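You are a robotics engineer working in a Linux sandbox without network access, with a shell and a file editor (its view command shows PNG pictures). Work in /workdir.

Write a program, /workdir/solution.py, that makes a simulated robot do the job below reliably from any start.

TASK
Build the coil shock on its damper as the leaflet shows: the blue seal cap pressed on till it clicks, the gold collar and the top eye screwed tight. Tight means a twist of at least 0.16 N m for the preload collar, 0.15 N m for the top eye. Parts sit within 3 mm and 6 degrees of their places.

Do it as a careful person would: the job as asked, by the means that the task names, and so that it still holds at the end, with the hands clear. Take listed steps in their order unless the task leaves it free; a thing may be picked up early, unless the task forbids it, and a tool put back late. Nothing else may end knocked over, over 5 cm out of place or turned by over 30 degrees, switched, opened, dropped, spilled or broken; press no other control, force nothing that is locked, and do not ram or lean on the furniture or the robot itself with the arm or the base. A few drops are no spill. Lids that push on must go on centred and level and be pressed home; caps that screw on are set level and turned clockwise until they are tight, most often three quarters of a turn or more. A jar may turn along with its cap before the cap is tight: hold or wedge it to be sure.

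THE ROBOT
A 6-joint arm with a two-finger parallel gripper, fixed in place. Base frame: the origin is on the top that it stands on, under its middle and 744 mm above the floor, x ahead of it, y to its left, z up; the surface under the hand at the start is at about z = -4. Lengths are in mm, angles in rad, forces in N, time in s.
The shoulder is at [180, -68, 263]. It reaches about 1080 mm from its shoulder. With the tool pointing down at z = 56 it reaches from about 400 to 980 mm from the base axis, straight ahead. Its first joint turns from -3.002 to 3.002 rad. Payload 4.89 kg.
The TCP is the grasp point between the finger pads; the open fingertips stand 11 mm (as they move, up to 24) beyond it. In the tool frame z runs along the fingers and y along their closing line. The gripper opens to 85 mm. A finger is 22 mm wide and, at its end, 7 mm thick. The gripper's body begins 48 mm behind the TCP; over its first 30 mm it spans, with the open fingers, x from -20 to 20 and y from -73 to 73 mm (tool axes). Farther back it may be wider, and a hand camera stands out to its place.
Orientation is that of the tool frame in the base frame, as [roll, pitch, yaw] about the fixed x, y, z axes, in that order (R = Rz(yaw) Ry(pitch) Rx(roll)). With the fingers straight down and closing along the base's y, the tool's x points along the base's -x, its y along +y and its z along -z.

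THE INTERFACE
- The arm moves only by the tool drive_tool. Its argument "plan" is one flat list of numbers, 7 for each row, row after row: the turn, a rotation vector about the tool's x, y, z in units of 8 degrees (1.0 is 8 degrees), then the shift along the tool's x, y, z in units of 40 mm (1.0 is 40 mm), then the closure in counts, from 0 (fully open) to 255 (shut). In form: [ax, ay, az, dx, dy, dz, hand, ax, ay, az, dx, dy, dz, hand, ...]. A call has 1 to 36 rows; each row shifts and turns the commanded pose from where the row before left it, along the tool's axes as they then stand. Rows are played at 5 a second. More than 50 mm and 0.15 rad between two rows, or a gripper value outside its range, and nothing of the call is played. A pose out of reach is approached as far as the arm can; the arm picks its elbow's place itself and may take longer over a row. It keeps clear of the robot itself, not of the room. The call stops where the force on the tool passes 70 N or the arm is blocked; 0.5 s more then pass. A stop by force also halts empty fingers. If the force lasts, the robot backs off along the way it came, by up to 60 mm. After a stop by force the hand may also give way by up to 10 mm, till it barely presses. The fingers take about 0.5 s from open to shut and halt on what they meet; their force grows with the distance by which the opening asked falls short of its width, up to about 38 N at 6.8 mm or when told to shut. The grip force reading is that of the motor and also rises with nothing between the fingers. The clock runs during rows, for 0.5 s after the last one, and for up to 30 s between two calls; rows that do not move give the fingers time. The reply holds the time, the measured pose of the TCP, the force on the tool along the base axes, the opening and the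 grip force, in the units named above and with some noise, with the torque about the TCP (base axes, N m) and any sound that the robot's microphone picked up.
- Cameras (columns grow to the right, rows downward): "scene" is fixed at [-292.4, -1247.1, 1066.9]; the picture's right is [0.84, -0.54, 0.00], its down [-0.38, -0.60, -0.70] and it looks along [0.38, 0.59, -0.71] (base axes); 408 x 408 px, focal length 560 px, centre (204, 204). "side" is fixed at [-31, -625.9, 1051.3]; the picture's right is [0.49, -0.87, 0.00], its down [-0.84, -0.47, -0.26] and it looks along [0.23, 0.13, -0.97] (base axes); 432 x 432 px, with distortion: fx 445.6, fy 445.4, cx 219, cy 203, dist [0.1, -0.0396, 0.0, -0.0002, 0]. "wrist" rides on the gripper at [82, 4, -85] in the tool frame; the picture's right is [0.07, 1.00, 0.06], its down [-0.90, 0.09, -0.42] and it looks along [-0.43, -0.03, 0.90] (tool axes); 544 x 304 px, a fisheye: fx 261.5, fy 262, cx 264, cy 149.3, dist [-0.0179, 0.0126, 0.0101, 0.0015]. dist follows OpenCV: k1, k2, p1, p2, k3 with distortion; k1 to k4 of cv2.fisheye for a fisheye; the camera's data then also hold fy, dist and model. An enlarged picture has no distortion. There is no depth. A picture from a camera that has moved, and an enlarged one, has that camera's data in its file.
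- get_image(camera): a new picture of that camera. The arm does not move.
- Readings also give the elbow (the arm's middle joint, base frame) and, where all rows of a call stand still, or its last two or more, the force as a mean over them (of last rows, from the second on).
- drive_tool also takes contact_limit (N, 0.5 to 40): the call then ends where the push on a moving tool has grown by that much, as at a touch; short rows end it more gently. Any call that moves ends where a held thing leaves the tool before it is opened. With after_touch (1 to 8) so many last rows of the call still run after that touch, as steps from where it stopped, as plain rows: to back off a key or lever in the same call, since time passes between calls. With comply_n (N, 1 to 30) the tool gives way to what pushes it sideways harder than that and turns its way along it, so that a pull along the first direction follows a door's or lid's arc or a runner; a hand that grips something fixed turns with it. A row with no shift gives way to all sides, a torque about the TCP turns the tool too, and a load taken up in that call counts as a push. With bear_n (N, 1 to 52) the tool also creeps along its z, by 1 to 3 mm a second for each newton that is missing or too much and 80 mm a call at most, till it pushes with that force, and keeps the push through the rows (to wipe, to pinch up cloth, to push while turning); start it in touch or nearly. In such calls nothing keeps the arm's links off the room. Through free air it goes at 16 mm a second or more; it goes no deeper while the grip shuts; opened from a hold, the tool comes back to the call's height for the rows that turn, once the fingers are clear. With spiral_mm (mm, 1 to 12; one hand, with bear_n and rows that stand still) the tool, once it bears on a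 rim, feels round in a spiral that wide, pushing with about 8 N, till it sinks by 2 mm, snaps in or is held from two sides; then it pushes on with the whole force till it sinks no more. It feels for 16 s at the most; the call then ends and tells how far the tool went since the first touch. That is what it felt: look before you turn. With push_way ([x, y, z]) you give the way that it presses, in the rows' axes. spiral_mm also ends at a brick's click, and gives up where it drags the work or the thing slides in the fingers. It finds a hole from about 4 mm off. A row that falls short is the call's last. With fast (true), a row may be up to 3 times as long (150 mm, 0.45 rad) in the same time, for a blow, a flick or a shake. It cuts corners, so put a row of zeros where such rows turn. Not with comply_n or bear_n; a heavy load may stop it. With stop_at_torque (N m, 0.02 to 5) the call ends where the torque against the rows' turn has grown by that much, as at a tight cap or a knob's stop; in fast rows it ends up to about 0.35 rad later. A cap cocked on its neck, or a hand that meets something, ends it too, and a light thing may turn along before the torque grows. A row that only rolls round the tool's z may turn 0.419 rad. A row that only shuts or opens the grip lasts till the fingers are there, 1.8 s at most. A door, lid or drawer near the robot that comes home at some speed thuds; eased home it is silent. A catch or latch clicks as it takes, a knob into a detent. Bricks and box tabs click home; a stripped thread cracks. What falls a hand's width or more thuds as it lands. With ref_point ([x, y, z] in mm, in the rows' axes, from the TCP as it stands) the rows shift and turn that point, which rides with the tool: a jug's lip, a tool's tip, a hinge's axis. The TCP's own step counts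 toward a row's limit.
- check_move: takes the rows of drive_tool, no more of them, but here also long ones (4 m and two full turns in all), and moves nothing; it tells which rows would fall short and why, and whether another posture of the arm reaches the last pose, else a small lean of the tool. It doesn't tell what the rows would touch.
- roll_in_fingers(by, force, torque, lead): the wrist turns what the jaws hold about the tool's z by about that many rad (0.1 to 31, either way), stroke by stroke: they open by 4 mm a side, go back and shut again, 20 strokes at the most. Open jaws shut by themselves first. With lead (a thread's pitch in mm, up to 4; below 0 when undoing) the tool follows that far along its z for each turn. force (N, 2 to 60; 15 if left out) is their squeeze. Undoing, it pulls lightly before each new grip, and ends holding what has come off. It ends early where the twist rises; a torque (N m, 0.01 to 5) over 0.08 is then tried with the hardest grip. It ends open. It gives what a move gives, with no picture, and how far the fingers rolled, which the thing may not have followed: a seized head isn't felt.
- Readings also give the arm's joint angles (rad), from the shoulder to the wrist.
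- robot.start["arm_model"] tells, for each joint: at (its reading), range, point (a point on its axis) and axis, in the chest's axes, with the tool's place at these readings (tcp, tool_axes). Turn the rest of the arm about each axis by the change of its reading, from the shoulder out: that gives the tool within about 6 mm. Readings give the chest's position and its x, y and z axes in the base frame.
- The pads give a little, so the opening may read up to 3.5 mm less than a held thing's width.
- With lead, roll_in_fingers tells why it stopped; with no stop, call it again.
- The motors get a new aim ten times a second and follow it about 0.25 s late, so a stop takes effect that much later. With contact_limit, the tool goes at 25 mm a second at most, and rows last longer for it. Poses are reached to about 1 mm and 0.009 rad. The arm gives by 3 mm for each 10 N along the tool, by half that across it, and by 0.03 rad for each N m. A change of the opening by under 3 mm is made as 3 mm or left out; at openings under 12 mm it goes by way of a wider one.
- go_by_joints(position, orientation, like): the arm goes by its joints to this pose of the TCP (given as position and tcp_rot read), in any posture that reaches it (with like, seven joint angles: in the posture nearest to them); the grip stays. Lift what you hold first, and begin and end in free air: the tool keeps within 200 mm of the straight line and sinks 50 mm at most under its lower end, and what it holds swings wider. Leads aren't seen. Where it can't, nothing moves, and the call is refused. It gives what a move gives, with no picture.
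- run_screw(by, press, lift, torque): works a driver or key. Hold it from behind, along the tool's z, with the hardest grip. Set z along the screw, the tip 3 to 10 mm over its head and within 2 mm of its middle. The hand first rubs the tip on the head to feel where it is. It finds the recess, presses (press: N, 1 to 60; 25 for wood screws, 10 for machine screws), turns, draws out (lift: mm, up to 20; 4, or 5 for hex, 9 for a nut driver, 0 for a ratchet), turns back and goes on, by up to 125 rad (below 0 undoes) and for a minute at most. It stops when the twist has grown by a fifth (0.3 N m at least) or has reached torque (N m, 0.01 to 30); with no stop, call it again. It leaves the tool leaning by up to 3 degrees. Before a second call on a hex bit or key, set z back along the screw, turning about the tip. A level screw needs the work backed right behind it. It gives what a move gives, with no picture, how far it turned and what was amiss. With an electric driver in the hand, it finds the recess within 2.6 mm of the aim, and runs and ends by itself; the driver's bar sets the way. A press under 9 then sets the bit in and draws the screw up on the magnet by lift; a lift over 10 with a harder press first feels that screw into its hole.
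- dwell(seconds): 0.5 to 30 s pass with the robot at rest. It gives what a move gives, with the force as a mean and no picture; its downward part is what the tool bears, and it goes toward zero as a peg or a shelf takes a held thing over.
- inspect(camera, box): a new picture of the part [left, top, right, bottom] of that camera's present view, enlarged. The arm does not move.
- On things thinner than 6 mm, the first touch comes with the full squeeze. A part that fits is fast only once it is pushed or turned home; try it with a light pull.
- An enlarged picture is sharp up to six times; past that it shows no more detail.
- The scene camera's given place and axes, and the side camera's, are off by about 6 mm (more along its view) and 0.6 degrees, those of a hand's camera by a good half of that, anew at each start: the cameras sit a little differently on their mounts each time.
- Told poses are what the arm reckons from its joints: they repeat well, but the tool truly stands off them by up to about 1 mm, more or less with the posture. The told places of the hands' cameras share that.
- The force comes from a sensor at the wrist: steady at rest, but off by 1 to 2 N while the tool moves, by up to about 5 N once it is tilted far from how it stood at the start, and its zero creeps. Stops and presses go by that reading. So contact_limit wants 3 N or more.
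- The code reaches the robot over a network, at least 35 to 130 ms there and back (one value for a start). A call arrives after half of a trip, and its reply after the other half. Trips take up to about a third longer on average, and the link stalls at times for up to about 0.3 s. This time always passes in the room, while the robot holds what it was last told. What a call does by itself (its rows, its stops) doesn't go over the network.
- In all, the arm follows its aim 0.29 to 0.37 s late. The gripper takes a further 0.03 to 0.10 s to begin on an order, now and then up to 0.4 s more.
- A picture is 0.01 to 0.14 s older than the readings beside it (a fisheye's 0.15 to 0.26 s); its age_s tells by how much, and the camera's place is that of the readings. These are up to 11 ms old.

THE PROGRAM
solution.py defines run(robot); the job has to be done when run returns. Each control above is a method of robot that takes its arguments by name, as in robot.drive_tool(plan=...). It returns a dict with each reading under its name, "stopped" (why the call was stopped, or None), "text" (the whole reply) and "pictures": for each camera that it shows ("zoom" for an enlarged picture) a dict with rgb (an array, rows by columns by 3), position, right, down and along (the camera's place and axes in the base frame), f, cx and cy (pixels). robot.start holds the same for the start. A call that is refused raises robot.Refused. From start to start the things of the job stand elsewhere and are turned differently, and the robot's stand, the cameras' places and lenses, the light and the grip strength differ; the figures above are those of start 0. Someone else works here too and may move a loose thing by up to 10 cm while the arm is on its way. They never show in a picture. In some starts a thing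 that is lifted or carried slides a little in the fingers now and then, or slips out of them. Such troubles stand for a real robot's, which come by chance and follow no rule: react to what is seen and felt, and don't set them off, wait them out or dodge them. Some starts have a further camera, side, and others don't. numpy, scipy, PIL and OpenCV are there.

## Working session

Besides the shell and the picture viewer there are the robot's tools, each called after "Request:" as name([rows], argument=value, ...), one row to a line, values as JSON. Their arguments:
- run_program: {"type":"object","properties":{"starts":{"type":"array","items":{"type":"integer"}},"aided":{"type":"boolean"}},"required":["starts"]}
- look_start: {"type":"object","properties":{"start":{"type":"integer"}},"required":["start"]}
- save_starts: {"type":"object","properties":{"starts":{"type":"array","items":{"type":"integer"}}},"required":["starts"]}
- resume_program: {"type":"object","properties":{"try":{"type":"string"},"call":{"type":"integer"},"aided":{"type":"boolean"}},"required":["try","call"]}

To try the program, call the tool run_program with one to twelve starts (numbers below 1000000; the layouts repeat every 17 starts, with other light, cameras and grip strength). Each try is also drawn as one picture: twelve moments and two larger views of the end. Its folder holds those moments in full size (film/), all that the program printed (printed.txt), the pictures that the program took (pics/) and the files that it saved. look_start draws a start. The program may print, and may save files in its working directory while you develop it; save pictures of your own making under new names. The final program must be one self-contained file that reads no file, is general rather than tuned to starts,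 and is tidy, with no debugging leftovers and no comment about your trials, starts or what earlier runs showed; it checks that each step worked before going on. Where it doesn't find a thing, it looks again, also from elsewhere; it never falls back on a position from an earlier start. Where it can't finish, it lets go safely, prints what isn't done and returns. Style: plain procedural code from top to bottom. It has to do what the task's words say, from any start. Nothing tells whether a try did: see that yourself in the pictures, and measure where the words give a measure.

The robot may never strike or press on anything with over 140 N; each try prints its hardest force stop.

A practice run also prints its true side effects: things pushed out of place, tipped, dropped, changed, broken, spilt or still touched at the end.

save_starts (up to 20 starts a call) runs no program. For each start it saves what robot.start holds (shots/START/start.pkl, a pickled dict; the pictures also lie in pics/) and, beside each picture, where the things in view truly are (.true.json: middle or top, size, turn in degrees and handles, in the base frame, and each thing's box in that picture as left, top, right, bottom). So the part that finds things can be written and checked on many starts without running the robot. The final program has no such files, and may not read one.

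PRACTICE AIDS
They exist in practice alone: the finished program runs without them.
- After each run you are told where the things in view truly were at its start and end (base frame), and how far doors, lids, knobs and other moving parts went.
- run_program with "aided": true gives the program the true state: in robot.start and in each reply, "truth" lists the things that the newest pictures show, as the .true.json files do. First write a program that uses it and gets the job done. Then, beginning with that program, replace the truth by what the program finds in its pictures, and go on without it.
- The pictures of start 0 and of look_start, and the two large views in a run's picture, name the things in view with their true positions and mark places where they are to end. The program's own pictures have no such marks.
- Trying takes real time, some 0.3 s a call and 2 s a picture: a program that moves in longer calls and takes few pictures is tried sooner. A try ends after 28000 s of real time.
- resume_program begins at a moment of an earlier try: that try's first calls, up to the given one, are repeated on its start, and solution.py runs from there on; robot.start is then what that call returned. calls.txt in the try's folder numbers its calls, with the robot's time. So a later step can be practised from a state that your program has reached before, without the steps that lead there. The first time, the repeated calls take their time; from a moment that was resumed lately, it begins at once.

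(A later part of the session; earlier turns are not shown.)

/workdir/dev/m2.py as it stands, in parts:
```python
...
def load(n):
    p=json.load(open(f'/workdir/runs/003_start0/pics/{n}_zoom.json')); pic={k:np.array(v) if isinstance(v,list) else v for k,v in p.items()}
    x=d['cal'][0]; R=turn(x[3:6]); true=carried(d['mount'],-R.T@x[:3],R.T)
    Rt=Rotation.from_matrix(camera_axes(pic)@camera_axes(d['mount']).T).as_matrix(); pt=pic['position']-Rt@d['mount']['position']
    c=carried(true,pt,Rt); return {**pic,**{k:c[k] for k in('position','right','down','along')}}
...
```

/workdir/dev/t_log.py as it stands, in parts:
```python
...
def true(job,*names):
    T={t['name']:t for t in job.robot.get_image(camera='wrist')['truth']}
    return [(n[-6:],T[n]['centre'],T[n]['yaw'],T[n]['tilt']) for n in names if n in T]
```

```bash
cd /workdir && cat dev/p2_cam.py dev/p3_fit.py dev/p4_survey.py
```

```text
# ---------------------------------------------------------------- cameras

def project(pic, points):
    """Pixel places of points."""
    v = points - pic["position"]
    x, y, z = v @ pic["right"], v @ pic["down"], v @ pic["along"]
    if pic.get("model") == "fisheye":
        r = np.hypot(x, y) + 1e-9
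        t = np.arctan2(r, z)
        gain = t * np.polyval([*pic["dist"][::-1], 1], t * t) / r
    else:
        z = np.maximum(z, 1e-3)
        k1, k2 = pic.get("dist", [0, 0])[:2]
        gain = np.polyval([k2, k1, 1], np.minimum((x * x + y * y) / z ** 2, 1.2)) / z
    return np.stack([pic["cx"] + pic["f"] * x * gain, pic["cy"] + pic.get("fy", pic["f"]) * y * gain], -1)


def camera_axes(camera):
    return np.stack([camera["right"], camera["down"], camera["along"]], 1)


def carried(camera, p, R):
    """The camera's data after a turn R and a shift p."""
    return {**camera, "position": p + R @ camera["position"], **{k: R @ camera[k] for k in ("right", "down", "along")}}


def picture(job, point=None, half=None):
    """A picture from the hand's camera, enlarged to `half` mm round the point if that is given."""
    camera = carried(job.mount, job.p, job.R)
    if point is None:
        pic = job.robot.get_image(camera="wrist")["pictures"]["wrist"]
    else:
        size = np.array(camera["rgb"].shape[1::-1])
        reach = camera["f"] * np.arctan(half / np.linalg.norm(point - camera["position"]))
        reach = int(np.clip(reach, size[0] / 12, size[1] / 2))
        u, v = np.clip(project(camera, point), reach, size - reach).astype(int).tolist()
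        pic = job.robot.inspect(camera="wrist", box=[u - reach, v - reach, u + reach, v + reach])["pictures"]["zoom"]
    job.R = camera_axes(pic) @ camera_axes(job.told_mount).T
    job.R = Rotation.from_matrix(job.R).as_matrix()
    job.p = pic["position"] - job.R @ job.told_mount["position"]
    camera = carried(job.mount, job.p, job.R)
    return {**pic, **{k: camera[k] for k in ("position", "right", "down", "along")}, "hand": (job.p, job.R, job.gap)}


def look(job, point, half, distance, slant, avoid=(), skip=()):
    """Goes where the camera sees a point at a slant from above, from a side not in `avoid`, and takes a picture."""
    now = to_polar(job, job.p, job.R)[3]
    choices = []
    for farther, flatter, heading, sign in product((0, 60, 140), (0, 0.25, 0.5), np.arange(-150, 151, 30) * DEG, (-1, 1)):
        angle = sign * (slant + flatter)
        R = hand_axes(inward(job, point) + heading, max(angle + 14 * DEG, 0))
        ray = np.sin(angle) * level(inward(job, point) + heading) - np.cos(angle) * UP
        same = sum(max(0, unit(ray[:2]) @ unit(point[:2] - pic["position"][:2])) for pic in avoid)
        sight = np.linspace([*(point - 25 * ray), 20], [*(point - distance * ray), 5], 12)
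        blocked = half < 100 and clearance(job, sight, [*skip, "unseen"]) < 0
        cost = abs(heading - now) + 0.5 * abs(heading) + farther / 30 + 10 * flatter + 6 * same + 10 * blocked - sign
        choices.append((cost, point - (distance + farther) * ray - R @ job.mount["position"], R))
    for _, p, R in sorted(choices, key=lambda choice: choice[0]):
        if room(job, p, R, job.gap) > 25 and go_to(job, p, R):
            return picture(job, point, half)
    return None


def grid(centre, half, step):
    """Places on a level square round a centre."""
    ticks = np.arange(-half, half, step)
    return centre + np.stack([*np.meshgrid(ticks, ticks), np.zeros((len(ticks),) * 2)], -1)


def sample(pic, image, places):
    """The values that an image, laid out like the picture, has at places; zero outside it."""
    pixels = np.float32(project(pic, places)).reshape(-1, places.shape[-2], 2)
    return cv2.remap(image, pixels, None, cv2.INTER_LINEAR).reshape(places.shape[:-1] + image.shape[2:])


def coloured(rgb, colour):
    """Which pixels have a colour."""
    hsv = cv2.cvtColor(cv2.GaussianBlur(np.float32(rgb) / 256, None, 0.8), cv2.COLOR_RGB2HSV)
    hsv[..., 0] = (hsv[..., 0] + 60) % 360 - 60
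    low, high = np.transpose(colour)
    return ((hsv >= low) & (hsv <= high)).all(2)


def standing_out(job, pic):
    """Which pixels of an enlarged picture are unlike nearly all those on a circle of 55 mm round them."""
    if "odd" not in pic:
        red, green, blue = cv2.split(np.log(cv2.GaussianBlur(np.float32(pic["rgb"]), None, 0.8) + 12))
        tone = np.dstack([red - green, blue - green, 0.35 * green])
        radius = 55 * pic["f"] * pic["along"][2] / (job.table - pic["position"][2])
        around = [cv2.warpAffine(tone, np.c_[np.eye(2), radius * level(k * np.pi / 8)[:2]], tone.shape[1::-1],
                                 borderMode=cv2.BORDER_REPLICATE) for k in range(16)]
        pic["odd"] = sum(np.linalg.norm(tone - other, axis=2) < 0.15 for other in around) < 3
    return pic["odd"]

# ---------------------------------------------------------------- fitting shapes to edges

def nearest_edges(pic):
    """For each of eight directions and each pixel, the nearest edge pixel that faces that way."""
    if "edges" not in pic:
        image = cv2.GaussianBlur((pic["rgb"].astype(np.float32) / 255 + 0.03) ** 0.6, None, 1.4)
        dx, dy = (cv2.Sobel(image, cv2.CV_32F, *order) * 4000 for order in ((1, 0), (0, 1)))
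        strongest = np.hypot(dx, dy).argmax(2)[..., None]
        dx, dy = (np.take_along_axis(d, strongest, 2)[..., 0] for d in (dx, dy))
        grain = max(np.percentile(np.hypot(dx, dy), 40), 40)
        edges = cv2.Canny(dx.astype(np.int16), dy.astype(np.int16), 2.4 * grain, 4 * grain, L2gradient=True) > 0
        facing = np.arctan2(dy, dx)
        maps = []
        for k in range(8):
            mask = edges & (np.abs(np.cos(facing - k * np.pi / 8)) > np.cos(24 * DEG))
            mask[0, 0] = True
            labels = cv2.distanceTransformWithLabels(np.uint8(~mask), cv2.DIST_L2, 5, labelType=cv2.DIST_LABEL_PIXEL)[1]
            maps.append(np.argwhere(mask).astype(np.int16)[:, ::-1][labels - 1])
        pic["edges"] = np.array(maps)
    return pic["edges"]


def edge_offsets(pic, pixels, normals):
    """Steps from pixels to the nearest edges that face along their normals."""
    maps = nearest_edges(pic)
    k = np.round(np.arctan2(normals[:, 1], normals[:, 0]) * 8 / np.pi).astype(int) % 8
    at = np.clip(np.round(pixels), 0, np.array(maps.shape[2:0:-1]) - 1).astype(int)
    return maps[k, at[..., 1], at[..., 0]] - pixels


def trace(pic, points, tangents):
    """Pixels of points on an outline, its normals there, and which of them lie in the picture."""
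    pixels = project(pic, points)
    ahead = project(pic, points + 0.1 * tangents) - pixels + 1e-9
    shown = ((pixels > 2) & (pixels < np.array(pic["rgb"].shape[1::-1]) - 3)).all(1)
    return pixels, unit(ahead[:, ::-1] * [1, -1]), shown


def inside(shape, points):
    """Which points lie in the material of a shape."""
    hit = np.zeros(points.shape[:-1], bool)
    for tubes, origin, axes in shape.pieces:
        x, y, z = np.moveaxis((points - origin) @ axes, -1, 0)
        r = np.hypot(x, y)
        for bore, low, high, z0, z1 in tubes:
            hit |= (r > bore + 0.05) & (r < low + (high - low) * (z - z0) / (z1 - z0) - 0.05) & (z > z0) & (z < z1)
    if shape.coil:
        radius, wire, turns, heights = shape.coil
        x, y, z = np.moveaxis(points, -1, 0)
        phase = np.arctan2(y, x) / (2 * np.pi)
        nearest = phase + np.round(np.interp(z, heights, turns) - phase)
        off = z - np.interp(nearest, turns, heights, np.inf, np.inf)
        hit |= np.hypot(np.hypot(x, y) - radius, off) < wire - 0.2
    return hit


def hidden(shape, points, eye):
    """Which points a shape hides from a place, all in the shape's frame."""
    rays = points[:, None] + unit(eye - points)[:, None] * np.r_[0.3, 0.8, 1.5:24:1, 25:90:2][:, None]
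    return inside(shape, rays).any(1)


def outline(shape, eye):
    """Points and tangents on the edges of a shape that can be seen from a place, all in the shape's frame."""
    curves = [np.linspace([*a, *unit(b - a)], [*b, *unit(b - a)], 20) for a, b in np.array(shape.lines)]
    for tubes, origin, axes in shape.pieces:
        x, y, _ = (eye - origin) @ axes
        bores = [(tube[0], z) for tube in tubes for z in tube[3:] if tube[0] > 0]
        rims = {rim for _, low, high, z0, z1 in tubes for rim in ((low, z0), (high, z1))}
        own = []
        for radius, z in sorted(rims | {rim for rim in bores if bores.count(rim) == 1}):
            a = np.linspace(0, 2 * np.pi, int(24 + 2 * radius), endpoint=False)
            own.append(np.stack([radius * np.cos(a), radius * np.sin(a), z + 0 * a, -np.sin(a), np.cos(a), 0 * a], 1))
        for _, low, high, z0, z1 in tubes:
            for side in (-1, 1) if np.hypot(x, y) > 1.5 * low else ():
                out = level(np.arctan2(y, x) + side * np.arccos(low / np.hypot(x, y)))
                a, b = low * out + z0 * UP, high * out + z1 * UP
                count = int((z1 - z0) / 2 * np.hypot(x, y) / np.linalg.norm(eye - origin))
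                own.append(np.linspace([*a, *unit(b - a)], [*b, *unit(b - a)], count + 2)[1:-1])
        own = np.vstack(own)
        curves.append(np.hstack([origin + own[:, :3] @ axes.T, own[:, 3:] @ axes.T]))
    if shape.coil:
        radius, wire, turns, heights = shape.coil
        a = 2 * np.pi * np.linspace(turns[0], turns[-1], 240)
        core = np.stack([radius * np.cos(a), radius * np.sin(a), np.interp(a / (2 * np.pi), turns, heights)], 1)
        along = unit(np.gradient(core, axis=0))
        curves += [np.hstack([core + side * wire * unit(np.cross(along, eye - core)), along]) for side in (-1, 1)]
    points, tangents = np.hsplit(np.vstack(curves), 2)
    seen = ~hidden(shape, points, eye)
    return points[seen], tangents[seen]


def behind_fingers(pic, points):
    """Which points the fingers hide in a picture from the hand."""
    if "hand" not in pic:
        return np.zeros(len(points), bool)
    p, R, gap = pic["hand"]
    rays = np.linspace(points, pic["position"], 80)
    x, y, z = np.moveaxis((rays - p) @ R, -1, 0)
    back, out = tip_reach(gap) - z, np.abs(y) - gap / 2
    return ((np.abs(x) < 12) & (back > -1) & (out > -0.7) & (out < 9 + back / 3)).any(0)


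def seen_outline(pic, shape, centre, axes, scale):
    """The outline of a placed shape, less what the fingers and the picture's upright `covers` hide."""
    points, tangents = outline(shape, (pic["position"] - centre) @ axes / scale)
    points, tangents = centre + scale * points @ axes.T, tangents @ axes.T
    free = ~behind_fingers(pic, points)
    for cover, origin in pic.get("covers", ()):
        free &= ~hidden(cover, (points - origin) / scale, (pic["position"] - origin) / scale)
    return points[free], tangents[free]


def edge_step(views, pivot, freedom, blur):
    """One least-squares step that moves outlines onto edges about `blur` pixels away at most.

    views holds (picture, points, tangents). freedom is the expected size of the step's shift (3),
    turn (3) and growth (1) about the pivot. Gives the step and the share of points that have an edge.
    """
    rows, wanted, matches = [np.eye(7)], [np.zeros(7)], [[0.0]]
    for pic, points, tangents in views:
        pixels, normals, shown = trace(pic, points, tangents)
        offsets = edge_offsets(pic, pixels, normals)
        match = np.exp(-(offsets ** 2).sum(1) / (2 * blur ** 2)) * shown
        ways = [*np.eye(3), *(np.cross(axis, points - pivot) for axis in np.eye(3)), points - pivot]
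        slopes = np.stack([((project(pic, points + 1e-3 * way) - pixels) * normals).sum(1) for way in ways], 1) * 1e3
        weight = np.sqrt(match) / blur
        rows.append(slopes * freedom * weight[:, None])
        wanted.append((offsets * normals).sum(1) * weight)
        matches.append(match[shown])
    step = np.linalg.lstsq(np.vstack(rows), np.concatenate(wanted), rcond=None)[0] * freedom
    return step, np.concatenate(matches).mean()


def fit(pics, shape, centre, axes, scale, freedom, blur=10):
    """Moves a shape from a first guess till its outline lies on the pictures' edges."""
    for blur in np.r_[np.geomspace(blur, 1.8, 9), 1.8, 1.8]:
        views = [(pic, *seen_outline(pic, shape, centre, axes, scale)) for pic in pics]
        step, score = edge_step(views, centre, np.array(freedom), blur)
        centre, axes, scale = centre + step[:3], turn(step[3:6]) @ axes, scale * (1 + step[6])
    return SimpleNamespace(centre=centre, axes=axes, scale=scale, score=score)


def scan(pic, shape, centre, axes, scale, reach, ways):
    """The best of a grid of places up to `reach` mm from a guess along two ways, and its score."""
    points, tangents = seen_outline(pic, shape, centre, axes, scale)
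    if len(points) < 10:
        return 0.0, centre
    points, tangents = (v[::len(v) // 90 + 1] for v in (points, tangents))
    normals = trace(pic, points, tangents)[1]
    gain = pic["f"] / np.median((points - pic["position"]) @ pic["along"])
    ticks = np.linspace(-reach, reach, 25 if reach > 1 else 1 if reach == 0 else 5)
    shifts = np.stack(np.meshgrid(ticks, ticks), -1).reshape(-1, 2) @ ways
    offsets = edge_offsets(pic, project(pic, points + shifts[:, None]), normals)
    scores = np.exp(-(offsets ** 2).sum(2) / (2 * max(gain * reach / 14, 2.5) ** 2)).mean(1)
    return scores.max(), centre + shifts[scores.argmax()]


def locate(pics, shape, guesses, scale, reach, freedom, keep=4):
    """The best fit from the most promising of several guesses (centre, axes), searched in the first picture."""
    ways = camera_axes(pics[0]).T[:2] if freedom[2] else np.eye(3)[:2]
    starts = sorted(((*scan(pics[0], shape, centre, axes, scale, reach, ways), axes) for centre, axes in guesses),
                    key=lambda start: -start[0])
    return max((fit(pics, shape, centre, axes, scale, freedom) for _, centre, axes in starts[:keep]),
               key=lambda found: found.score)


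# ---------------------------------------------------------------- finding the damper and the leaflet

def whiteness(pics):
    """From -1 to 1 for each pixel of the pictures: how much it looks like paper."""
    papers = [cv2.morphologyEx(pic["rgb"].min(2), cv2.MORPH_CLOSE, np.ones((5, 5))) for pic in pics]
    white = max(np.percentile(paper, 98) for paper in papers)
    return [np.float32(np.clip((paper / white - 0.66) * 5, -1, 1)) for paper in papers]


def green_spots(job, pic):
    """Places in a picture that may be the damper's green stand, as (doubt, place)."""
    places = grid(job.arm.base * [1, 1, 0] + (job.table + 12) * UP, 1000, 4)
    hue, saturation, value = cv2.split(cv2.cvtColor(sample(pic, np.float32(pic["rgb"]) / 255, places), cv2.COLOR_RGB2HSV))
    on_paper = sample(pic, whiteness([pic])[0], places) > 0.7
    spots = []
    for least_hue, least_saturation in ((95, 0.16), (65, 0.08)):
        green = np.uint8((hue > least_hue) & (hue < 185) & (saturation > least_saturation) & (value > 0.1))
        green = cv2.morphologyEx(green, cv2.MORPH_OPEN, np.ones((3, 3)))
        count, labels = cv2.connectedComponents(cv2.morphologyEx(green, cv2.MORPH_CLOSE, np.ones((11, 11))))
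        for label in range(1, count):
            blob = labels == label
            (u, v), sides, _ = cv2.minAreaRect(np.argwhere(blob)[:, ::-1])
            border = (cv2.dilate(np.uint8(blob), np.ones((15, 15))) > 0) & ~blob
            doubt = np.abs(np.log(4 * (np.sort(sides) + 1) / [98, 128])).sum() + on_paper[border].mean()
            doubt += max(0, np.median(hue[blob]) - 160) / 20
            if doubt < 1.3:
                spots.append((doubt, places[int(v), int(u)] - 12 * UP))
    return spots


def overview(job, point, headings):
    """Wide pictures from high above a point, or from as near to that as the arm gets."""
    out = (point - job.arm.base) * [1, 1, 0]
    place = point - out + unit(out) * np.clip(np.linalg.norm(out), 420, 700)
    place[2] = job.table + 460
    pics = []
    for heading in headings:
        R = hand_axes(inward(job, point) + heading * DEG, 22 * DEG)
        if go_to(job, place - R @ job.mount["position"], R):
            pics.append(picture(job))
    return pics


def find_leaflet(job, pics):
    """The middle of the leaflet's lower edge and the way that it leans: a straight step from table to paper."""
    heading, distance, along = np.meshgrid(np.arange(0, 360, 2) * DEG, np.arange(110, 420, 5.0), np.arange(-420, 421, 20.0),
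                                           indexing="ij")
    x, y = distance * np.cos(heading) - along * np.sin(heading), distance * np.sin(heading) + along * np.cos(heading)
    places = job.damper + np.stack([x, y, 0 * x], -1)
    votes = [np.select([coloured(pic["rgb"], GREEN), pic["rgb"].max(2) < 50], [1, 0], white).astype(np.float32)
             for pic, white in zip(pics, whiteness(pics))]
    paper = np.clip(sum(sample(pic, vote, places) for pic, vote in zip(pics, votes)), -1, 1)
    step = np.minimum(np.minimum(paper[:, 9:-7], paper[:, 16:] + 1), -np.maximum(paper[:, 7:-9], paper[:, :-16]))
    score = uniform_filter1d(np.maximum(step, 0), int(LEAFLET_WIDTH / 20), mode="constant")
    i, j, _ = np.unravel_index(score.argmax(), score.shape)
    k = (score[i, j] + uniform_filter1d(paper[i, j + 9:j + 12].max(0), int(LEAFLET_WIDTH / 20), mode="constant")).argmax()
    return (places[i, j + 8, k, :2], level(heading[i, j, k])[:2]) if score.max() > 0.25 else None


def measure_damper(job, near):
    """Foot and scale of the damper from pictures taken round it; None if it is not there."""
    pics, rays, scale = [], [], 1.03
    for heading in inward(job, near) + np.array([0, 65, -65, 115, -115]) * DEG:
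        R = hand_axes(heading, 60 * DEG)
        if len(pics) == 3 or not go_to(job, near + 190 * UP - 100 * level(heading), R):
            continue
        if job.mount is job.told_mount:
            calibrate_camera(job)
        pic = picture(job, near + 140 * UP, 70)
        guesses = [(near + depth * unit(near + 140 * UP - pic["position"]), np.eye(3)) for depth in range(-30, 31, 10)]
        found = locate([pic], DAMPER, guesses, scale, 24, [3, 3, 3, 0, 0, 0, 0])
        if found.score > 0.5:
            pics.append(pic)
            rays.append(found.centre - pic["position"])
    if len(pics) < 2:
        return None
    rows = np.vstack([np.c_[np.eye(3), -ray] for ray in rays])
    *foot, stretch = np.linalg.lstsq(rows, np.concatenate([pic["position"] for pic in pics]), rcond=None)[0]
    found = fit(pics, DAMPER, np.array(foot), np.eye(3), scale * stretch, [2, 2, 2, 0, 0, 0, 0.02])
    return found if found.score > 0.4 else None


def find_stand(job, near):
    """Looks down on a place; gives the middle of the stand that is close to it, or None, and the pictures."""
    rise(job, 300)
    pics = overview(job, near, (-60, 0, 60))
    spots = [spot for pic in pics for spot in green_spots(job, pic) if np.linalg.norm(spot[1] - near) < 200]
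    return min(spots, key=lambda spot: spot[0])[1] if spots else None, pics


def find_damper(job):
    """Finds the damper and the leaflet, and with the damper the table's height and the work's scale."""
    spots = sorted((spot for pic in job.robot.start["pictures"].values() for spot in green_spots(job, pic)),
                   key=lambda spot: spot[0])
    around = [job.arm.base * [1, 1, 0] + 550 * level(bearing * DEG) for bearing in range(-90, 91, 30)]
    job.posts["unseen"] = [[0, 0, 2000, job.table + 100]]
    for guess in [place for _, place in spots[:5]] + around:
        near, pics = find_stand(job, guess)
        if near is None:
            continue
        mark_damper(job, near)
        job.leaflet = find_leaflet(job, pics) or find_leaflet(job, pics + overview(job, near, (120, -120)))
        found = job.leaflet and measure_damper(job, near)
        if found:
            job.scale, job.table = found.scale, found.centre[2]
            mark_damper(job, found.centre)
            return
    raise Stuck("the damper was not found")
```

```bash
cd /workdir && cat dev/p5_measure.py dev/p5_z_search.py dev/t_log.py dev/t_a.py dev/lib.py dev/mont.py
```

```text
# ---------------------------------------------------------------- measuring from close by

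def pad_shape(gap):
    """The straight edges of the finger pads that face the hand's camera, in the tool frame."""
    shape, tip = lathe(), tip_reach(gap)
    for s in (-1, 1):
        face, seam, back = s * (gap / 2 + np.array([0.14, 1.68, 6.77]))
        shape.lines += [[[x, y, tip - 35], [x, y, tip - 6]] for x, y in ((11, seam), (11, back), (-11, face))]
        shape.lines += [[[11, seam + s / 2, tip - 37.5], [11, back - s / 2, tip - 37.5]], [[-6, face, tip], [6, face, tip]]]
    return shape


def calibrate_camera(job):
    """Corrects the hand camera's told place by where it sees the open fingers; true if they were found."""
    shape, pics = pad_shape(job.gap), []
    for y, half in ((0, 75), (-44, 30), (44, 30)):
        pic = picture(job, job.p + job.R @ [5, y, tip_reach(job.gap) - 18], half)
        del pic["hand"]
        pics.append(carried(pic, -job.R.T @ job.p, job.R.T))
    guesses = [(depth * unit(job.mount["position"]), np.eye(3)) for depth in range(-16, 17, 2)]
    rough = locate(pics[:1], shape, guesses, 1, 12, [3, 3, 3, 0.003, 0.003, 0.003, 0])
    found = fit(pics[1:], shape, rough.centre, rough.axes, 1, [2, 2, 2, 0.002, 0.002, 0.002, 0])
    if found.score > 0.6:
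        job.mount = carried(job.mount, -found.axes.T @ found.centre, found.axes.T)
    return found.score > 0.6


def postures(part, usual):
    """Axes in which a loose part may rest: the usual ones, or those after a tumble."""
    def spins(count, span=2 * np.pi):
        return [turn(UP * span * k / count) for k in range(count)]
    over = turn([0, np.pi / 2, 0])
    if part is EYE:
        rests = [turn([0, 98 * DEG, 0]), turn([0, 111 * DEG, 0]), turn([0, 85 * DEG, 0]) @ turn(UP * np.pi / 2)]
        if not usual:
            rests = [np.eye(3), turn([0, 78 * DEG, 0]), *(over @ turn(UP * a * DEG) for a in (-60, -25, 25, 60))]
        return [spin @ rest for spin in spins(24) for rest in rests]
    if part is SPRING:
        return spins(12) if usual else [spin @ over @ roll for spin in spins(18, np.pi) for roll in spins(4)]
    leaning = [np.eye(3)] + [spin @ turn([0, a * DEG, 0]) for a in (13, 26) for spin in spins(8)]
    if usual:
        return leaning[:1] if part is SLEEVE else leaning
    return [spin @ over for spin in spins(24)] + [axes @ over @ over for axes in leaning if not part.reversible]


def depth_below(job, part, axes):
    """How far a part reaches below its origin."""
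    rise = axes[2, 2]
    return job.scale * (part.radius * np.sqrt(max(0, 1 - rise ** 2)) - min(end * rise for end in part.ends))


def mark(job, part, centre, axes):
    """Notes where a loose part is, so that the hand keeps clear of it."""
    job.places[part.name] = centre
    points = centre + job.scale * np.outer(np.linspace(*part.ends, 4), axes[:, 2])
    radius = job.scale * part.radius
    job.posts[part.name] = [[x, y, radius, z + radius * np.hypot(*axes[:2, 2])] for x, y, z in points]


def colour_match(job, part, pic, found, mask):
    """The share of a fitted part's image that lies on a mask, less that share of a strip round it."""
    size = job.scale * part.size
    behind = found.centre + size * unit(found.centre - pic["position"])
    places = behind + grid(np.zeros(3), 1.25 * size + 5, 1) @ camera_axes(pic).T
    points, eye = ((v - found.centre) @ found.axes / job.scale for v in (places.reshape(-1, 3), pic["position"]))
    body = hidden(part.shape, points, eye).reshape(places.shape[:2])
    apart = cv2.distanceTransform(np.uint8(~body), cv2.DIST_L2, 3)
    hits = sample(pic, np.float32(mask), places)
    return hits[body].mean() - hits[(apart > 1.5) & (apart < 5)].mean() if body.any() else 0.0


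def recognise(job, part, pic, near):
    """The best fit of a loose part close to the line of sight through `near`; its merit counts shape and colour."""
    mask = coloured(pic["rgb"], part.colour) & standing_out(job, pic)
    if sample(pic, np.float32(mask), grid(near, part.size + 8, 1)).mean() < 0.008:
        return SimpleNamespace(merit=0.0)
    ray, best = near - pic["position"], None
    for usual in (True, False):
        guesses = []
        for axes in postures(part, usual):
            for floor in (0, BOARD, 2 * BOARD) if axes[2, 2] > 0.99 else (BOARD / 2,):
                height = job.table + floor + depth_below(job, part, axes)
                guesses.append((near + ray * (height - near[2]) / ray[2], axes))
        found = locate([pic], part.shape, guesses, job.scale, 13 + part.ends[1] / 4, [3, 3, 3, 0.1, 0.1, 0.1, 0], keep=5)
        if best is None or found.score > best.score + 0.05:
            best = found
        if best.score > 0.65:
            break
    if part.reversible and best.axes[2, 2] < 0:
        best.axes = best.axes @ np.diag([1, -1, -1])
    if best.axes[2, 2] > np.cos(6 * DEG):
        best.axes = turn(np.cross(best.axes[:, 2], UP)) @ best.axes
    match = colour_match(job, part, pic, best, mask)
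    best.merit = best.score + 0.15 * match if match > 0.03 else 0.0
    return best


def on_damper(job, height):
    return job.damper + job.scale * height * UP


def stack_covers(job):
    return [(part.shape, on_damper(job, part.rest)) for part in job.done]


def mark_damper(job, foot):
    job.damper = foot
    radii_tops = [(76, 17), (5, ROD_TOP), (22, 52), (15, HEAD_TOP)]
    radii_tops += [(part.radius, part.rest + part.ends[1]) for part in job.done]
    posts = [[*foot[:2], job.scale * radius, foot[2] + job.scale * top] for radius, top in radii_tops]
    job.posts.update(stand=posts[:1], rod=posts[1:2], stack=posts[2:])


def sight_rod(job):
    """Corrects the damper's place by a picture of its rod; false if the rod is not there."""
    pic = picture(job, on_damper(job, ROD_TOP - 4), 22)
    pic["covers"] = stack_covers(job)
    found = locate([pic], ROD_TIP, [(job.damper, np.eye(3))], job.scale, 6, [2, 2, 0, 0, 0, 0, 0])
    if found.score > 0.4:
        mark_damper(job, found.centre)
    return found.score > 0.4


def sight_held(job, part, held):
    """The held part's centre and axes in the tool frame, corrected by a picture."""
    pic = picture(job, job.p + job.R @ held.centre, job.scale * part.size + 8)
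    pic = {**carried(pic, -job.R.T @ job.p, job.R.T), "hand": (np.zeros(3), np.eye(3), job.gap)}
    found = locate([pic], part.shape, [(held.centre, held.axes)], job.scale, 3, [1, 1, 1, 0, 0, 0, 0])
    for swings, reach in (((-5, 0, 5), 3), ((0, -9, 9, -18, 18, -30, 30), 12)):
        spins = (0, -0.35, 0.35) if part is SPRING else (0,)
        guesses = [(held.centre, turn([0, a * DEG, 0]) @ held.axes @ turn(UP * b)) for a in swings for b in spins]
        shifted = locate([pic], part.shape, guesses, job.scale, reach, [1, 1, 1, 0.02, 0.05, 0.02, 0])
        if shifted.score > found.score + 0.04:
            found = shifted
        if found.score > 0.55:
            break
    if found.score < 0.3:
        return held
    # One view tells little about depth and about a flat part's tilt: small changes in them are not believed.
    camera = job.mount["position"]
    depth, expected = (np.linalg.norm(pose.centre - camera) for pose in (found, held))
    if abs(depth - expected) < 5:
        found.centre = camera + (found.centre - camera) * expected / depth
    back = np.cross(found.axes[:, 2], held.axes[:, 2])
    if np.linalg.norm(back) < np.clip(1 / np.ptp(part.ends), DEG, 7 * DEG):
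        found.axes = turn(back) @ found.axes
    return found


def fit_on_damper(job, part, pic, heights):
    """The fit of a part on the damper's axis, near one of the heights; None if it is not there."""
    pic["covers"] = [(DAMPER, job.damper)] + stack_covers(job)
    spins = np.arange(12 if part in (SPRING, EYE) else 1) * np.pi / (12 if part is EYE else 6)
    guesses = [(on_damper(job, height), turn(spin * UP)) for height in heights for spin in spins]
    found = locate([pic], part.shape, guesses, job.scale, 0, [0.1, 0.1, 2, 0.002, 0.002, 0.1, 0])
    found.height = (found.centre - job.damper)[2] / job.scale
    return found if found.score > 0.45 else None


def sight_on_damper(job, part):
    """Looks from the side for a part on or just above its seat; None if it is not there."""
    pics, centre = [], on_damper(job, part.rest + 3)
    for _ in range(3):
        pic = look(job, centre, job.scale * part.size + 16, 190, 48 * DEG, pics, ["stack", "rod"])
        found = pic and fit_on_damper(job, part, pic, part.rest + np.arange(-1, 12))
        if found or not pic:
            return found
        pics.append(pic)
    return None


# ---------------------------------------------------------------- finding the loose parts

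def share_map(pics, masks, places):
    """For each place, the share of the pictures that show it in which it falls on the mask."""
    total = np.zeros(places.shape[:2] + (2,))
    for pic, mask in zip(pics, masks):
        p, R, gap = pic["hand"]
        tips = project(pic, p + np.array([[13, y, tip_reach(gap) + 3] for y in (-50, 50)]) @ R.T)
        layers = np.float32(np.dstack([mask, np.ones_like(mask)]))
        layers[max(int(tips[:, 1].min()), 0):] = 0
        total += sample(pic, layers, places)
    return total[..., 0] / np.maximum(total[..., 1], 1)


def not_bare(job, pic):
    """Which pixels show something other than the table or a board."""
    return standing_out(job, pic) | coloured(pic["rgb"], GREEN) | coloured(pic["rgb"], BLACK)


def likely_places(job, part, pics):
    """Places where wide pictures show something of a part's colour and size, the likeliest first."""
    places = grid(on_damper(job, max(part.ends[1], 16)), 620, 3)
    own = share_map(pics, [coloured(pic["rgb"], part.colour) & standing_out(job, pic) for pic in pics], places)
    taken = share_map(pics, [not_bare(job, pic) for pic in pics], places)
    r = np.linalg.norm(grid(np.zeros(3), 60, 3)[1:, 1:], axis=2) / job.scale
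    outer, bore = (16 if part is EYE else part.radius), (14 if part in (COLLAR, THRUST_WASHER, SEAT) else 0)
    body = (r >= bore) & (r < outer)
    margin = (r < bore - 3) | (r > part.size + 3) & (r < part.size + 10)
    score = cv2.filter2D(own, -1, body / body.sum()) - cv2.filter2D(own + taken, -1, margin / margin.sum()) / 2
    peaks = (score == cv2.dilate(score, np.ones((13, 13)))) & (score > 0.05)
    return places[peaks][np.argsort(-score[peaks])]


def mark_clutter(job, pics):
    """Notes what else lies on the table, so that the hand keeps above it."""
    places = grid(on_damper(job, 30), 720, 6)
    taken = cv2.blur(share_map(pics, [not_bare(job, pic) for pic in pics], places), (7, 7))[::5, ::5] > 0.35
    job.posts["clutter"] = [[x, y, 25, job.table + 70] for x, y, _ in places[::5, ::5][taken]
                            if clearance(job, np.array([[x, y, job.table, 0]]), ["unseen"]) > 50]


def examine(job, part, near):
    """Looks closely at a place, from more sides while in doubt, and notes which loose part lies there.

    Gives the fit, with its picture, if that is the part wanted.
    """
    loose, pics = PARTS[len(job.done):], []
    merits = np.zeros(len(loose))
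    known = job.places.get(part.name)
    for view in (1, 2, 3):
        pic = look(job, near, job.scale * part.size + 22, 190 + part.ends[1], 28 * DEG, pics, [part.name])
        if pic is None:
            return None
        pics.append(pic)
        winner, found = part, recognise(job, part, pic, near)
        if not (found.merit > 0.68 and known is not None and np.linalg.norm(found.centre - known) < 8):
            fits = [found if other is part else recognise(job, other, pic, near) for other in loose]
            merits += [other.merit for other in fits]
            winner, found = loose[merits.argmax()], fits[merits.argmax()]
            if found.merit < 0.55:
                return None
            near = found.centre
            if found.merit < 0.68 or (merits > merits.max() - 0.08).sum() > 1 and view < 3:
                continue
        mark(job, winner, found.centre, found.axes)
        found.picture = pic
        return found if winner is part else None
    return None


def search(job, part, pics):
    """Examines the likeliest free places that wide pictures show for a part, till it is found."""
    free = [place for place in likely_places(job, part, pics)
            if clearance(job, np.array([[*place[:2], job.table, 0]]), SOFT) > 0]
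    for place in free[:5]:
        found = examine(job, part, place)
        if found:
            return found
    return None


def wide_pictures(job, centre, alongs, acrosses):
    """Pictures of the table in rows that run along the leaflet's foot."""
    rise(job, 150)
    across = np.r_[job.leaflet[1], 0]
    places = [centre * [1, 1, 0] + (job.table + 15) * UP + a * np.cross(UP, across) + b * across
              for i, a in enumerate(alongs) for b in acrosses[::(-1) ** i]]
    return [pic for pic in (look(job, place, 175, 400, 12 * DEG) for place in places) if pic]


def survey(job):
    """Finds all parts, the tall ones first, and what else is in the hand's way."""
    pics = []
    for area in AREAS:
        pics += wide_pictures(job, job.damper, *area)
        for part in (SPRING, SLEEVE, CAP, RETAINER, BUMP_WASHER, SEAT, THRUST_WASHER, COLLAR, RING, EYE, BUMP_STOP):
            if SPRING.name in job.places and SLEEVE.name in job.places:
                job.posts["unseen"] = [[0, 0, 2000, job.table + 55]]
            if part.name not in job.places:
                search(job, part, pics)
        if len(job.places) == len(PARTS):
            break
    mark_clutter(job, pics)
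    del job.posts["unseen"]


def find_part(job, part):
    """A fresh fit of a part: where it was last, else round there, else anywhere on the table."""
    near = job.places.get(part.name)
    found = near is not None and examine(job, part, near)
    for centre, area in [(near, ((-60, 60), (0,)))] * (near is not None) + [(job.damper, area) for area in AREAS]:
        if not found:
            job.places.pop(part.name, None)
            job.posts.pop(part.name, None)
            found = search(job, part, wide_pictures(job, centre, *area))
    if not found:
        raise Stuck(f"the {part.name} was not found")
    return found


# ======== dev only: logging
import pickle, time, sys
np.set_printoptions(precision=1,suppress=True,linewidth=200)
NPIC=[0]; JOB=[None]; NCALL=[0]; DEPTH=[0]; T0=time.time()
def log(*a):
    print(f"{JOB[0].reply['t'] if JOB[0] else 0:6.0f} #{NCALL[0]:<4d}"+' '*DEPTH[0],*a,file=open('log.txt','a'))
def show(x):
    if isinstance(x,SimpleNamespace):
        if hasattr(x,'name'): return x.name
        if hasattr(x,'robot'): return ''
        o=[]
        if hasattr(x,'centre'): o.append(f"{x.centre} ax{np.round(x.axes[:,2],2).tolist()}")
        o+=[f'{k}={getattr(x,k):.2f}' for k in('score','merit','height') if hasattr(x,k)]
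        if hasattr(x,'n'): o.append(f'f{x.n:03d}')
        return '<'+' '.join(o)+'>'
    if isinstance(x,dict): return 'pic'
    if isinstance(x,(list,tuple)): return '['+' '.join(show(v) for v in x[:3])+']'
    if isinstance(x,(float,np.floating)): return f'{x:.2f}'
    if isinstance(x,np.ndarray) and x.size>4: return '..'
    return str(x)
def dump(pic,shape,f,tag):
    img=pic['rgb'][...,::-1].copy()
    for u,v in project(pic,seen_outline(pic,shape,f.centre,f.axes,f.scale)[0]): cv2.circle(img,(int(np.clip(u,-9,999)*16),int(np.clip(v,-9,999)*16)),18,(0,255,0),-1,cv2.LINE_AA,4)
    NPIC[0]+=1; f.n=NPIC[0]; cv2.imwrite(f'f{NPIC[0]:03d}.jpg',img)
_locate=locate
def locate(pics,shape,*a,**k):
    f=_locate(pics,shape,*a,**k); tag=sys._getframe(1).f_code.co_name
    if tag!='recognise' or f.score>0.6: dump(pics[0],shape,f,tag)
    if tag!='recognise': log('fit',tag,show(f))
    return f
TRUE={}
_note=note
def note(job,reply):
    JOB[0]=job; r=_note(job,reply)
    if reply.get('heard') or reply.get('stopped'): log('!',reply.get('heard') or '',str(reply.get('stopped'))[:90],job.p,reply['force'],job.gap)
    return r
def wrapf(name,after=None,enter=False):
    fn=globals()[name]
    def g(*a,**k):
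        if enter: log(name,*map(show,a),'{')
        DEPTH[0]+=1
        try: r=fn(*a,**k)
        finally: DEPTH[0]-=1
        log(*(['}',name] if enter else [name,*map(show,a)]),'->',show(r),after(*a,**k) if after else ''); return r
    globals()[name]=g
def truth_of(job,part,*a,**k):
    t=TRUE.get(part.name); return f"TRUE {t['centre']} yaw {t['yaw']} tilt {t['tilt']}" if t else ''
def hd(job,*a,**k): q=to_polar(job,job.p,job.R); return f'head {q[3]/DEG:.0f} lean {q[5]/DEG:.0f} gap {job.gap}'
for n in ('find_stand','calibrate_camera','find_leaflet','measure_damper','twist_felt','mark','put_back'): wrapf(n)
for n in ('hover','twist','carry_to_rod','reach_in'): wrapf(n,hd)
for n in ('examine','sight_on_damper'): wrapf(n,truth_of,True)
for n in ('wring','press_home','screw_tight','sight_held','pick_up','search','free_hand'): wrapf(n,hd,True)
wrapf('sight_rod',lambda job,*a:job.damper)
wrapf('sink',lambda job,point,*a,**k:f'{(job.p+job.R@point-job.damper)[:2]} z {height_of(job,point):.1f}')
wrapf('bear_down',lambda job,*a,**k:f"{k} {job.p} {job.reply['force']} "+str({k:v for k,v in job.reply.items() if 'spiral' in k or 'touch' in k or 'felt' in k}))
wrapf('lower_onto_rod',lambda job,part,held:f'landed {height_of(job,held.centre)-part.rest-part.thread:.1f} F {job.reply["force"]}',True)
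wrapf('find_damper',lambda job:f'{job.damper} scale {job.scale:.4f} h {job.scale*185:.1f} '+str(TRUE.get('shock damper')))
_recognise=recognise
def recognise(job,part,pic,near):
    f=_recognise(job,part,pic,near)
    if f.merit>0.55: log('is',part.name,show(f))
    return f
_install=install
def install(job,part):
    pickle.dump({k:v for k,v in vars(job).items() if k!='robot'},open(f'job_{len(job.done)}.pkl','wb'))
    log('=== INSTALL',len(job.done),part.name,f'real {time.time()-T0:.0f} cpu {time.process_time():.0f}'); _install(job,part)
class Counted:
    def __init__(s,r): s.r=r; s.start=r.start; s.Refused=r.Refused
    def __getattr__(s,n):
        def f(**k):
            NCALL[0]+=1; r=getattr(s.r,n)(**k)
            if 'pictures' in r and r['pictures']: TRUE.update({t['name']:t for t in r.get('truth') or []})
            return r
        return f
_run=run
def run(robot):
    _run(Counted(robot)); print(f"t {JOB[0].reply['t']} calls {NCALL[0]} real {time.time()-T0:.0f} cpu {time.process_time():.0f}")
def restore(robot,run,k):
    job=SimpleNamespace(robot=Counted(robot),**pickle.load(open(f'/workdir/runs/{run}/job_{k}.pkl','rb'))); job.done=PARTS[:k]; feel(job); return job
def true(job,*names):
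    T={t['name']:t for t in job.robot.get_image(camera='wrist')['truth']}
    return [(n[-6:],T[n]['centre'],T[n]['yaw'],T[n]['tilt']) for n in names if n in T]
def run(robot):
    job=restore(robot,'026_start41',8); part=RETAINER; job.missed=[]
    set_gap(job,85)
    p=look(job,job.places[part.name],40,170,62*DEG,skip=[part.name]); cv2.imwrite('side.jpg',p['rgb'][...,::-1])
    global shift
    _shift=shift
    def shift(job,by,step=20,**k):
        if job.load and step==4:
            print('closed',job.p,feel(job),job.gap,true(job,part.name,'collar board'))
            for i in range(10):
                _shift(job,1.5*UP); F,M=feel(job); print(job.p,F,M*100,job.gap,true(job,part.name,'collar board') if i%2 else '')
            return True
        if job.load: return True
        return _shift(job,by,step,**k)
    seen=find_part(job,part); print('free',feel(job))
    held=pick_up(job,part,seen)
import glob, pickle
for _f in sorted(glob.glob('/workdir/dev/p[0-9]*_*.py')): exec(compile(open(_f).read(),_f,'exec'))
np.set_printoptions(precision=2,suppress=True,linewidth=170)
def draw(pic,pts,img=None,col=(0,255,0),edges=False):
    img=pic['rgb'][...,::-1].copy() if img is None else img
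    if edges:
        m=nearest_edges(pic).reshape(-1,2); img[m[:,1],m[:,0]]=(255,0,255)
    for u,v in project(pic,pts): cv2.circle(img,(int(round(u*16)),int(round(v*16))),22,col,-1,cv2.LINE_AA,4)
    return img
def sheet(ims,cols,size,labels=None,path='/tmp/a.png'):
    ims=[cv2.resize(i,(size,int(size*i.shape[0]/i.shape[1])),interpolation=cv2.INTER_AREA) for i in ims]
    for i,l in zip(ims,labels or []):
        cv2.putText(i,l,(3,14),0,0.45,(0,0,0),3); cv2.putText(i,l,(3,14),0,0.45,(0,255,255),1)
    while len(ims)%cols: ims.append(np.zeros_like(ims[0]))
    cv2.imwrite(path,np.vstack([np.hstack(ims[k:k+cols]) for k in range(0,len(ims),cols)]))
def lathe(*tubes): return SimpleNamespace(pieces=[(tubes,np.zeros(3),np.eye(3))],coil=None,lines=[])

def load(pat): return {int(f.split('start')[1].split('/')[0]):pickle.load(open(f,'rb')) for f in sorted(glob.glob(f'/workdir/runs/{pat}/**/data.pkl',recursive=True))}
def icp(fn,x,sig,blurs):
    """fn(x, frozen) -> list of (pic, points, tangents)"""
    x=np.array(x,float); x0=x.copy(); sig=np.array(sig,float)
    for blur in blurs:
        V=fn(x); dV=[fn(x+1e-3*sig*e) for e in np.eye(len(x))]
        A=[np.eye(len(x))]; b=[(x0-x)/sig]; M=[]
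        for i,(pic,P,Tn) in enumerate(V):
            px,n,sh=trace(pic,P,Tn); o=edge_offsets(pic,px,n); m=np.exp(-(o**2).sum(1)/2/blur**2)*sh; w=np.sqrt(m)/blur
            J=np.stack([((project(pic,d[i][1])-px)*n).sum(1)*1e3 for d in dV],1)
            A.append(J*w[:,None]); b.append((o*n).sum(1)*w); M.append(m[sh])
        x+=sig*np.linalg.lstsq(np.vstack(A),np.concatenate(b),rcond=None)[0]
    return x,np.concatenate(M).mean()
import sys, cv2, numpy as np, os
# usage: mont.py cols size files...
cols=int(sys.argv[1]); size=int(sys.argv[2]); fs=sys.argv[3:]
ims=[]
for f in fs:
    i=cv2.imread(f); s=size/i.shape[1]; i=cv2.resize(i,None,fx=s,fy=s,interpolation=cv2.INTER_AREA if s<1 else cv2.INTER_CUBIC)
    cv2.putText(i,os.path.basename(f)[:-4],(3,14),0,0.5,(0,255,255),1); ims.append(i)
rows=[]
for k in range(0,len(ims),cols):
    r=ims[k:k+cols]; h=max(i.shape[0] for i in r); o=np.zeros((h,size*cols,3),np.uint8)
    for j,i in enumerate(r): o[:i.shape[0],j*size:j*size+i.shape[1]]=i[:,:size]
    rows.append(o)
cv2.imwrite('/tmp/a.png',np.vstack(rows))
```

```bash
cd /workdir && cat runs/027_start41/printed.txt | head -40; ls runs/027_start41 runs/026_start41 | head -60; grep -n "INSTALL" runs/026_start3[56]/log.txt runs/026_start41/log.txt
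```

```text
free (array([-0.6, -0.1,  2.4]), array([-0.1,  0.1,  0. ]))
closed [ 521.8 -603.1   33.5] (array([0. , 1.3, 3.9]), array([-0.2,  0. ,  0.1])) 49.9 [('tainer', [519.0, -600.0, 13.0], -105.0, 0), (' board', [427.0, -585.0, 3.0], -65.0, 0)]
[ 521.7 -603.    33.8] [ 0.6  0.7 -1.1] [-20.  -4.   6.] 49.9 
[ 521.7 -602.6   35.1] [ 0.3  1.1 -0.7] [-27.  -5.   7.] 49.9 [('tainer', [519.0, -600.0, 14.0], -105.0, 0), (' board', [427.0, -584.0, 4.0], -65.0, 0)]
[ 521.7 -602.5   36.1] [ 0.6  0.9 -1.1] [-23.  -1.   6.] 49.9 
[ 522.1 -602.6   38.4] [-1.1  1.1 -2. ] [-16. -10.   2.] 49.9 [('tainer', [520.0, -600.0, 18.0], -105.0, 0), (' board', [428.0, -584.0, 6.0], -65.0, 1)]
[ 521.9 -602.5   39.5] [ 1.2  0.6 -1.8] [-15.   4.   8.] 49.9 
[ 521.9 -602.4   40.6] [ 0.2  0.9 -2.2] [-16.  -3.   5.] 49.9 [('tainer', [520.0, -599.0, 20.0], -105.0, 1), (' board', [428.0, -584.0, 7.0], -65.0, 2)]
[ 521.8 -602.1   42.7] [ 0.2  0.8 -2. ] [-15.   1.   7.] 49.9 
[ 521.7 -601.9   44.1] [ 0.7  0.7 -2.2] [-15.   3.   7.] 49.9 [('tainer', [519.0, -599.0, 24.0], -105.0, 1), (' board', [427.0, -584.0, 9.0], -65.0, 2)]
[ 521.5 -602.    45.1] [ 0.5  1.1 -2. ] [-21.   2.   9.] 49.9 
[ 521.4 -601.8   47.4] [ 0.8  1.3 -2.2] [-21.  11.  11.] 49.9 [('tainer', [519.0, -599.0, 27.0], -105.0, 1), (' board', [427.0, -584.0, 11.0], -65.0, 3)]
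runs/026_start41:
calls.txt
f001.jpg
f002.jpg
f003.jpg
f004.jpg
f005.jpg
f006.jpg
f007.jpg
f008.jpg
f009.jpg
f010.jpg
f011.jpg
f012.jpg
f013.jpg
f014.jpg
f015.jpg
f016.jpg
f017.jpg
f018.jpg
f019.jpg
f020.jpg
f021.jpg
f022.jpg
f023.jpg
f024.jpg
f025.jpg
f026.jpg
f027.jpg
f028.jpg
f029.jpg
f030.jpg
f031.jpg
f032.jpg
f033.jpg
f034.jpg
f035.jpg
f036.jpg
f037.jpg
f038.jpg
f039.jpg
f040.jpg
f041.jpg
f042.jpg
f043.jpg
f044.jpg
f045.jpg
f046.jpg
f047.jpg
f048.jpg
f049.jpg
f050.jpg
f051.jpg
f052.jpg
f053.jpg
f054.jpg
f055.jpg
f056.jpg
f057.jpg
f058.jpg
runs/026_start35/log.txt:93:   192 #97   === INSTALL 0 preload collar real 203 cpu 75
runs/026_start35/log.txt:280:   707 #627  === INSTALL 1 thrust washer real 755 cpu 85
runs/026_start35/log.txt:306:   751 #661  === INSTALL 2 spring seat real 802 cpu 87
runs/026_start35/log.txt:335:   814 #701  === INSTALL 3 seal cap real 867 cpu 88
runs/026_start35/log.txt:375:   896 #757  === INSTALL 4 bump washer real 947 cpu 90
runs/026_start35/log.txt:404:   976 #800  === INSTALL 5 bump stop real 1042 cpu 91
runs/026_start35/log.txt:434:  1050 #854  === INSTALL 6 dust sleeve real 1119 cpu 92
runs/026_start35/log.txt:462:  1117 #906  === INSTALL 7 coil spring real 1183 cpu 94
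runs/026_start35/log.txt:491:  1187 #955  === INSTALL 8 spring retainer real 1307 cpu 97
runs/026_start35/log.txt:517:  1247 #1005 === INSTALL 9 rebound ring real 1364 cpu 98
runs/026_start35/log.txt:545:  1311 #1075 === INSTALL 10 top eye real 1438 cpu 101
runs/026_start36/log.txt:83:   123 #79   === INSTALL 0 preload collar real 134 cpu 46
runs/026_start36/log.txt:138:   406 #250  === INSTALL 1 thrust washer real 418 cpu 49
runs/026_start36/log.txt:166:   479 #294  === INSTALL 2 spring seat real 509 cpu 50
runs/026_start36/log.txt:193:   531 #333  === INSTALL 3 seal cap real 560 cpu 55
runs/026_start36/log.txt:234:   628 #391  === INSTALL 4 bump washer real 660 cpu 60
runs/026_start36/log.txt:263:   692 #430  === INSTALL 5 bump stop real 726 cpu 61
runs/026_start36/log.txt:309:   792 #506  === INSTALL 6 dust sleeve real 829 cpu 75
runs/026_start36/log.txt:346:   884 #571  === INSTALL 7 coil spring real 923 cpu 80
runs/026_start36/log.txt:374:   964 #614  === INSTALL 8 spring retainer real 1127 cpu 85
runs/026_start36/log.txt:400:  1014 #654  === INSTALL 9 rebound ring real 1183 cpu 87
runs/026_start36/log.txt:429:  1063 #692  === INSTALL 10 top eye real 1257 cpu 88
runs/026_start41/log.txt:97:   205 #245  === INSTALL 0 preload collar real 248 cpu 69
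runs/026_start41/log.txt:193:   580 #528  === INSTALL 1 thrust washer real 636 cpu 73
runs/026_start41/log.txt:219:   629 #568  === INSTALL 2 spring seat real 686 cpu 75
runs/026_start41/log.txt:245:   671 #599  === INSTALL 3 seal cap real 727 cpu 76
runs/026_start41/log.txt:302:   835 #688  === INSTALL 4 bump washer real 909 cpu 83
runs/026_start41/log.txt:328:   892 #730  === INSTALL 5 bump stop real 960 cpu 84
runs/026_start41/log.txt:359:   957 #772  === INSTALL 6 dust sleeve real 1039 cpu 86
runs/026_start41/log.txt:387:  1028 #831  === INSTALL 7 coil spring real 1107 cpu 87
runs/026_start41/log.txt:415:  1099 #881  === INSTALL 8 spring retainer real 1248 cpu 90
```

```bash
cd /workdir && python3 - <<'E'
import json,glob
for s in (5,7,22,24):
    fs=glob.glob(f'shots/{s}/**/*.true.json',recursive=True)
    T={}
    for f in fs:
        d=json.load(open(f))
        d=d if isinstance(d,list) else d.get('things',d)
        for t in d: T[t['name']]=t
    print(s)
    for n,t in T.items():
        if 'retain' in n or 'board' in n or 'peg' in n or 'seat' in n or 'washer' in n: print('  ',{k:v for k,v in t.items() if k not in('box',)})
E
```

```text
5
   {'name': 'thrust washer', 'centre': [344.0, -368.0, 17.0], 'size': [48.0, 46.0, 2.0], 'yaw': 83.0, 'tilt': 0, 'foot_top_z': [16.0, 18.0]}
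   {'name': 'spring seat', 'centre': [92.0, -694.0, 8.0], 'size': [48.0, 46.0, 9.0], 'yaw': 57.0, 'tilt': 0, 'foot_top_z': [3.0, 12.0]}
   {'name': 'bump washer', 'centre': [82.0, -765.0, 17.0], 'size': [25.0, 25.0, 2.0], 'yaw': 69.0, 'tilt': 0, 'foot_top_z': [16.0, 18.0]}
   {'name': 'spring retainer', 'centre': [240.0, -822.0, 16.0], 'size': [48.0, 46.0, 9.0], 'yaw': -26.0, 'tilt': 0, 'foot_top_z': [12.0, 21.0]}
7
   {'name': 'thrust washer', 'centre': [449.0, -213.0, 14.0], 'size': [50.0, 48.0, 2.0], 'yaw': -89.0, 'tilt': 0, 'foot_top_z': [13.0, 15.0]}
   {'name': 'spring seat', 'centre': [474.0, -118.0, 4.0], 'size': [50.0, 48.0, 9.0], 'yaw': -11.0, 'tilt': 0, 'foot_top_z': [0.0, 9.0]}
   {'name': 'bump washer', 'centre': [375.0, -667.0, 14.0], 'size': [26.0, 26.0, 2.0], 'yaw': 109.0, 'tilt': 0, 'foot_top_z': [13.0, 15.0]}
   {'name': 'spring retainer', 'centre': [519.0, -600.0, 13.0], 'size': [50.0, 48.0, 9.0], 'yaw': -105.0, 'tilt': 0, 'foot_top_z': [8.0, 18.0]}
   {'name': 'spring board', 'centre': [369.0, -165.0, 3.0], 'size': [212.0, 241.0, 26.0], 'yaw': -87.0, 'tilt': 0, 'foot_top_z': [-10.0, 16.0]}
22
   {'name': 'thrust washer', 'centre': [344.0, -368.0, 17.0], 'size': [48.0, 46.0, 2.0], 'yaw': 83.0, 'tilt': 0, 'foot_top_z': [16.0, 18.0]}
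   {'name': 'spring seat', 'centre': [92.0, -694.0, 8.0], 'size': [48.0, 46.0, 9.0], 'yaw': 57.0, 'tilt': 0, 'foot_top_z': [3.0, 12.0]}
   {'name': 'bump washer', 'centre': [82.0, -765.0, 17.0], 'size': [25.0, 25.0, 2.0], 'yaw': 69.0, 'tilt': 0, 'foot_top_z': [16.0, 18.0]}
   {'name': 'spring retainer', 'centre': [240.0, -822.0, 16.0], 'size': [48.0, 46.0, 9.0], 'yaw': -26.0, 'tilt': 0, 'foot_top_z': [12.0, 21.0]}
   {'name': 'spring board', 'centre': [269.0, -311.0, 6.0], 'size': [195.0, 253.0, 25.0], 'yaw': -96.0, 'tilt': 0, 'foot_top_z': [-6.0, 19.0]}
24
   {'name': 'thrust washer', 'centre': [449.0, -213.0, 14.0], 'size': [50.0, 48.0, 2.0], 'yaw': -89.0, 'tilt': 0, 'foot_top_z': [13.0, 15.0]}
   {'name': 'spring seat', 'centre': [474.0, -118.0, 4.0], 'size': [50.0, 48.0, 9.0], 'yaw': -11.0, 'tilt': 0, 'foot_top_z': [0.0, 9.0]}
   {'name': 'bump washer', 'centre': [375.0, -667.0, 14.0], 'size': [26.0, 26.0, 2.0], 'yaw': 109.0, 'tilt': 0, 'foot_top_z': [13.0, 15.0]}
   {'name': 'spring retainer', 'centre': [519.0, -600.0, 13.0], 'size': [50.0, 48.0, 9.0], 'yaw': -105.0, 'tilt': 0, 'foot_top_z': [8.0, 18.0]}
```

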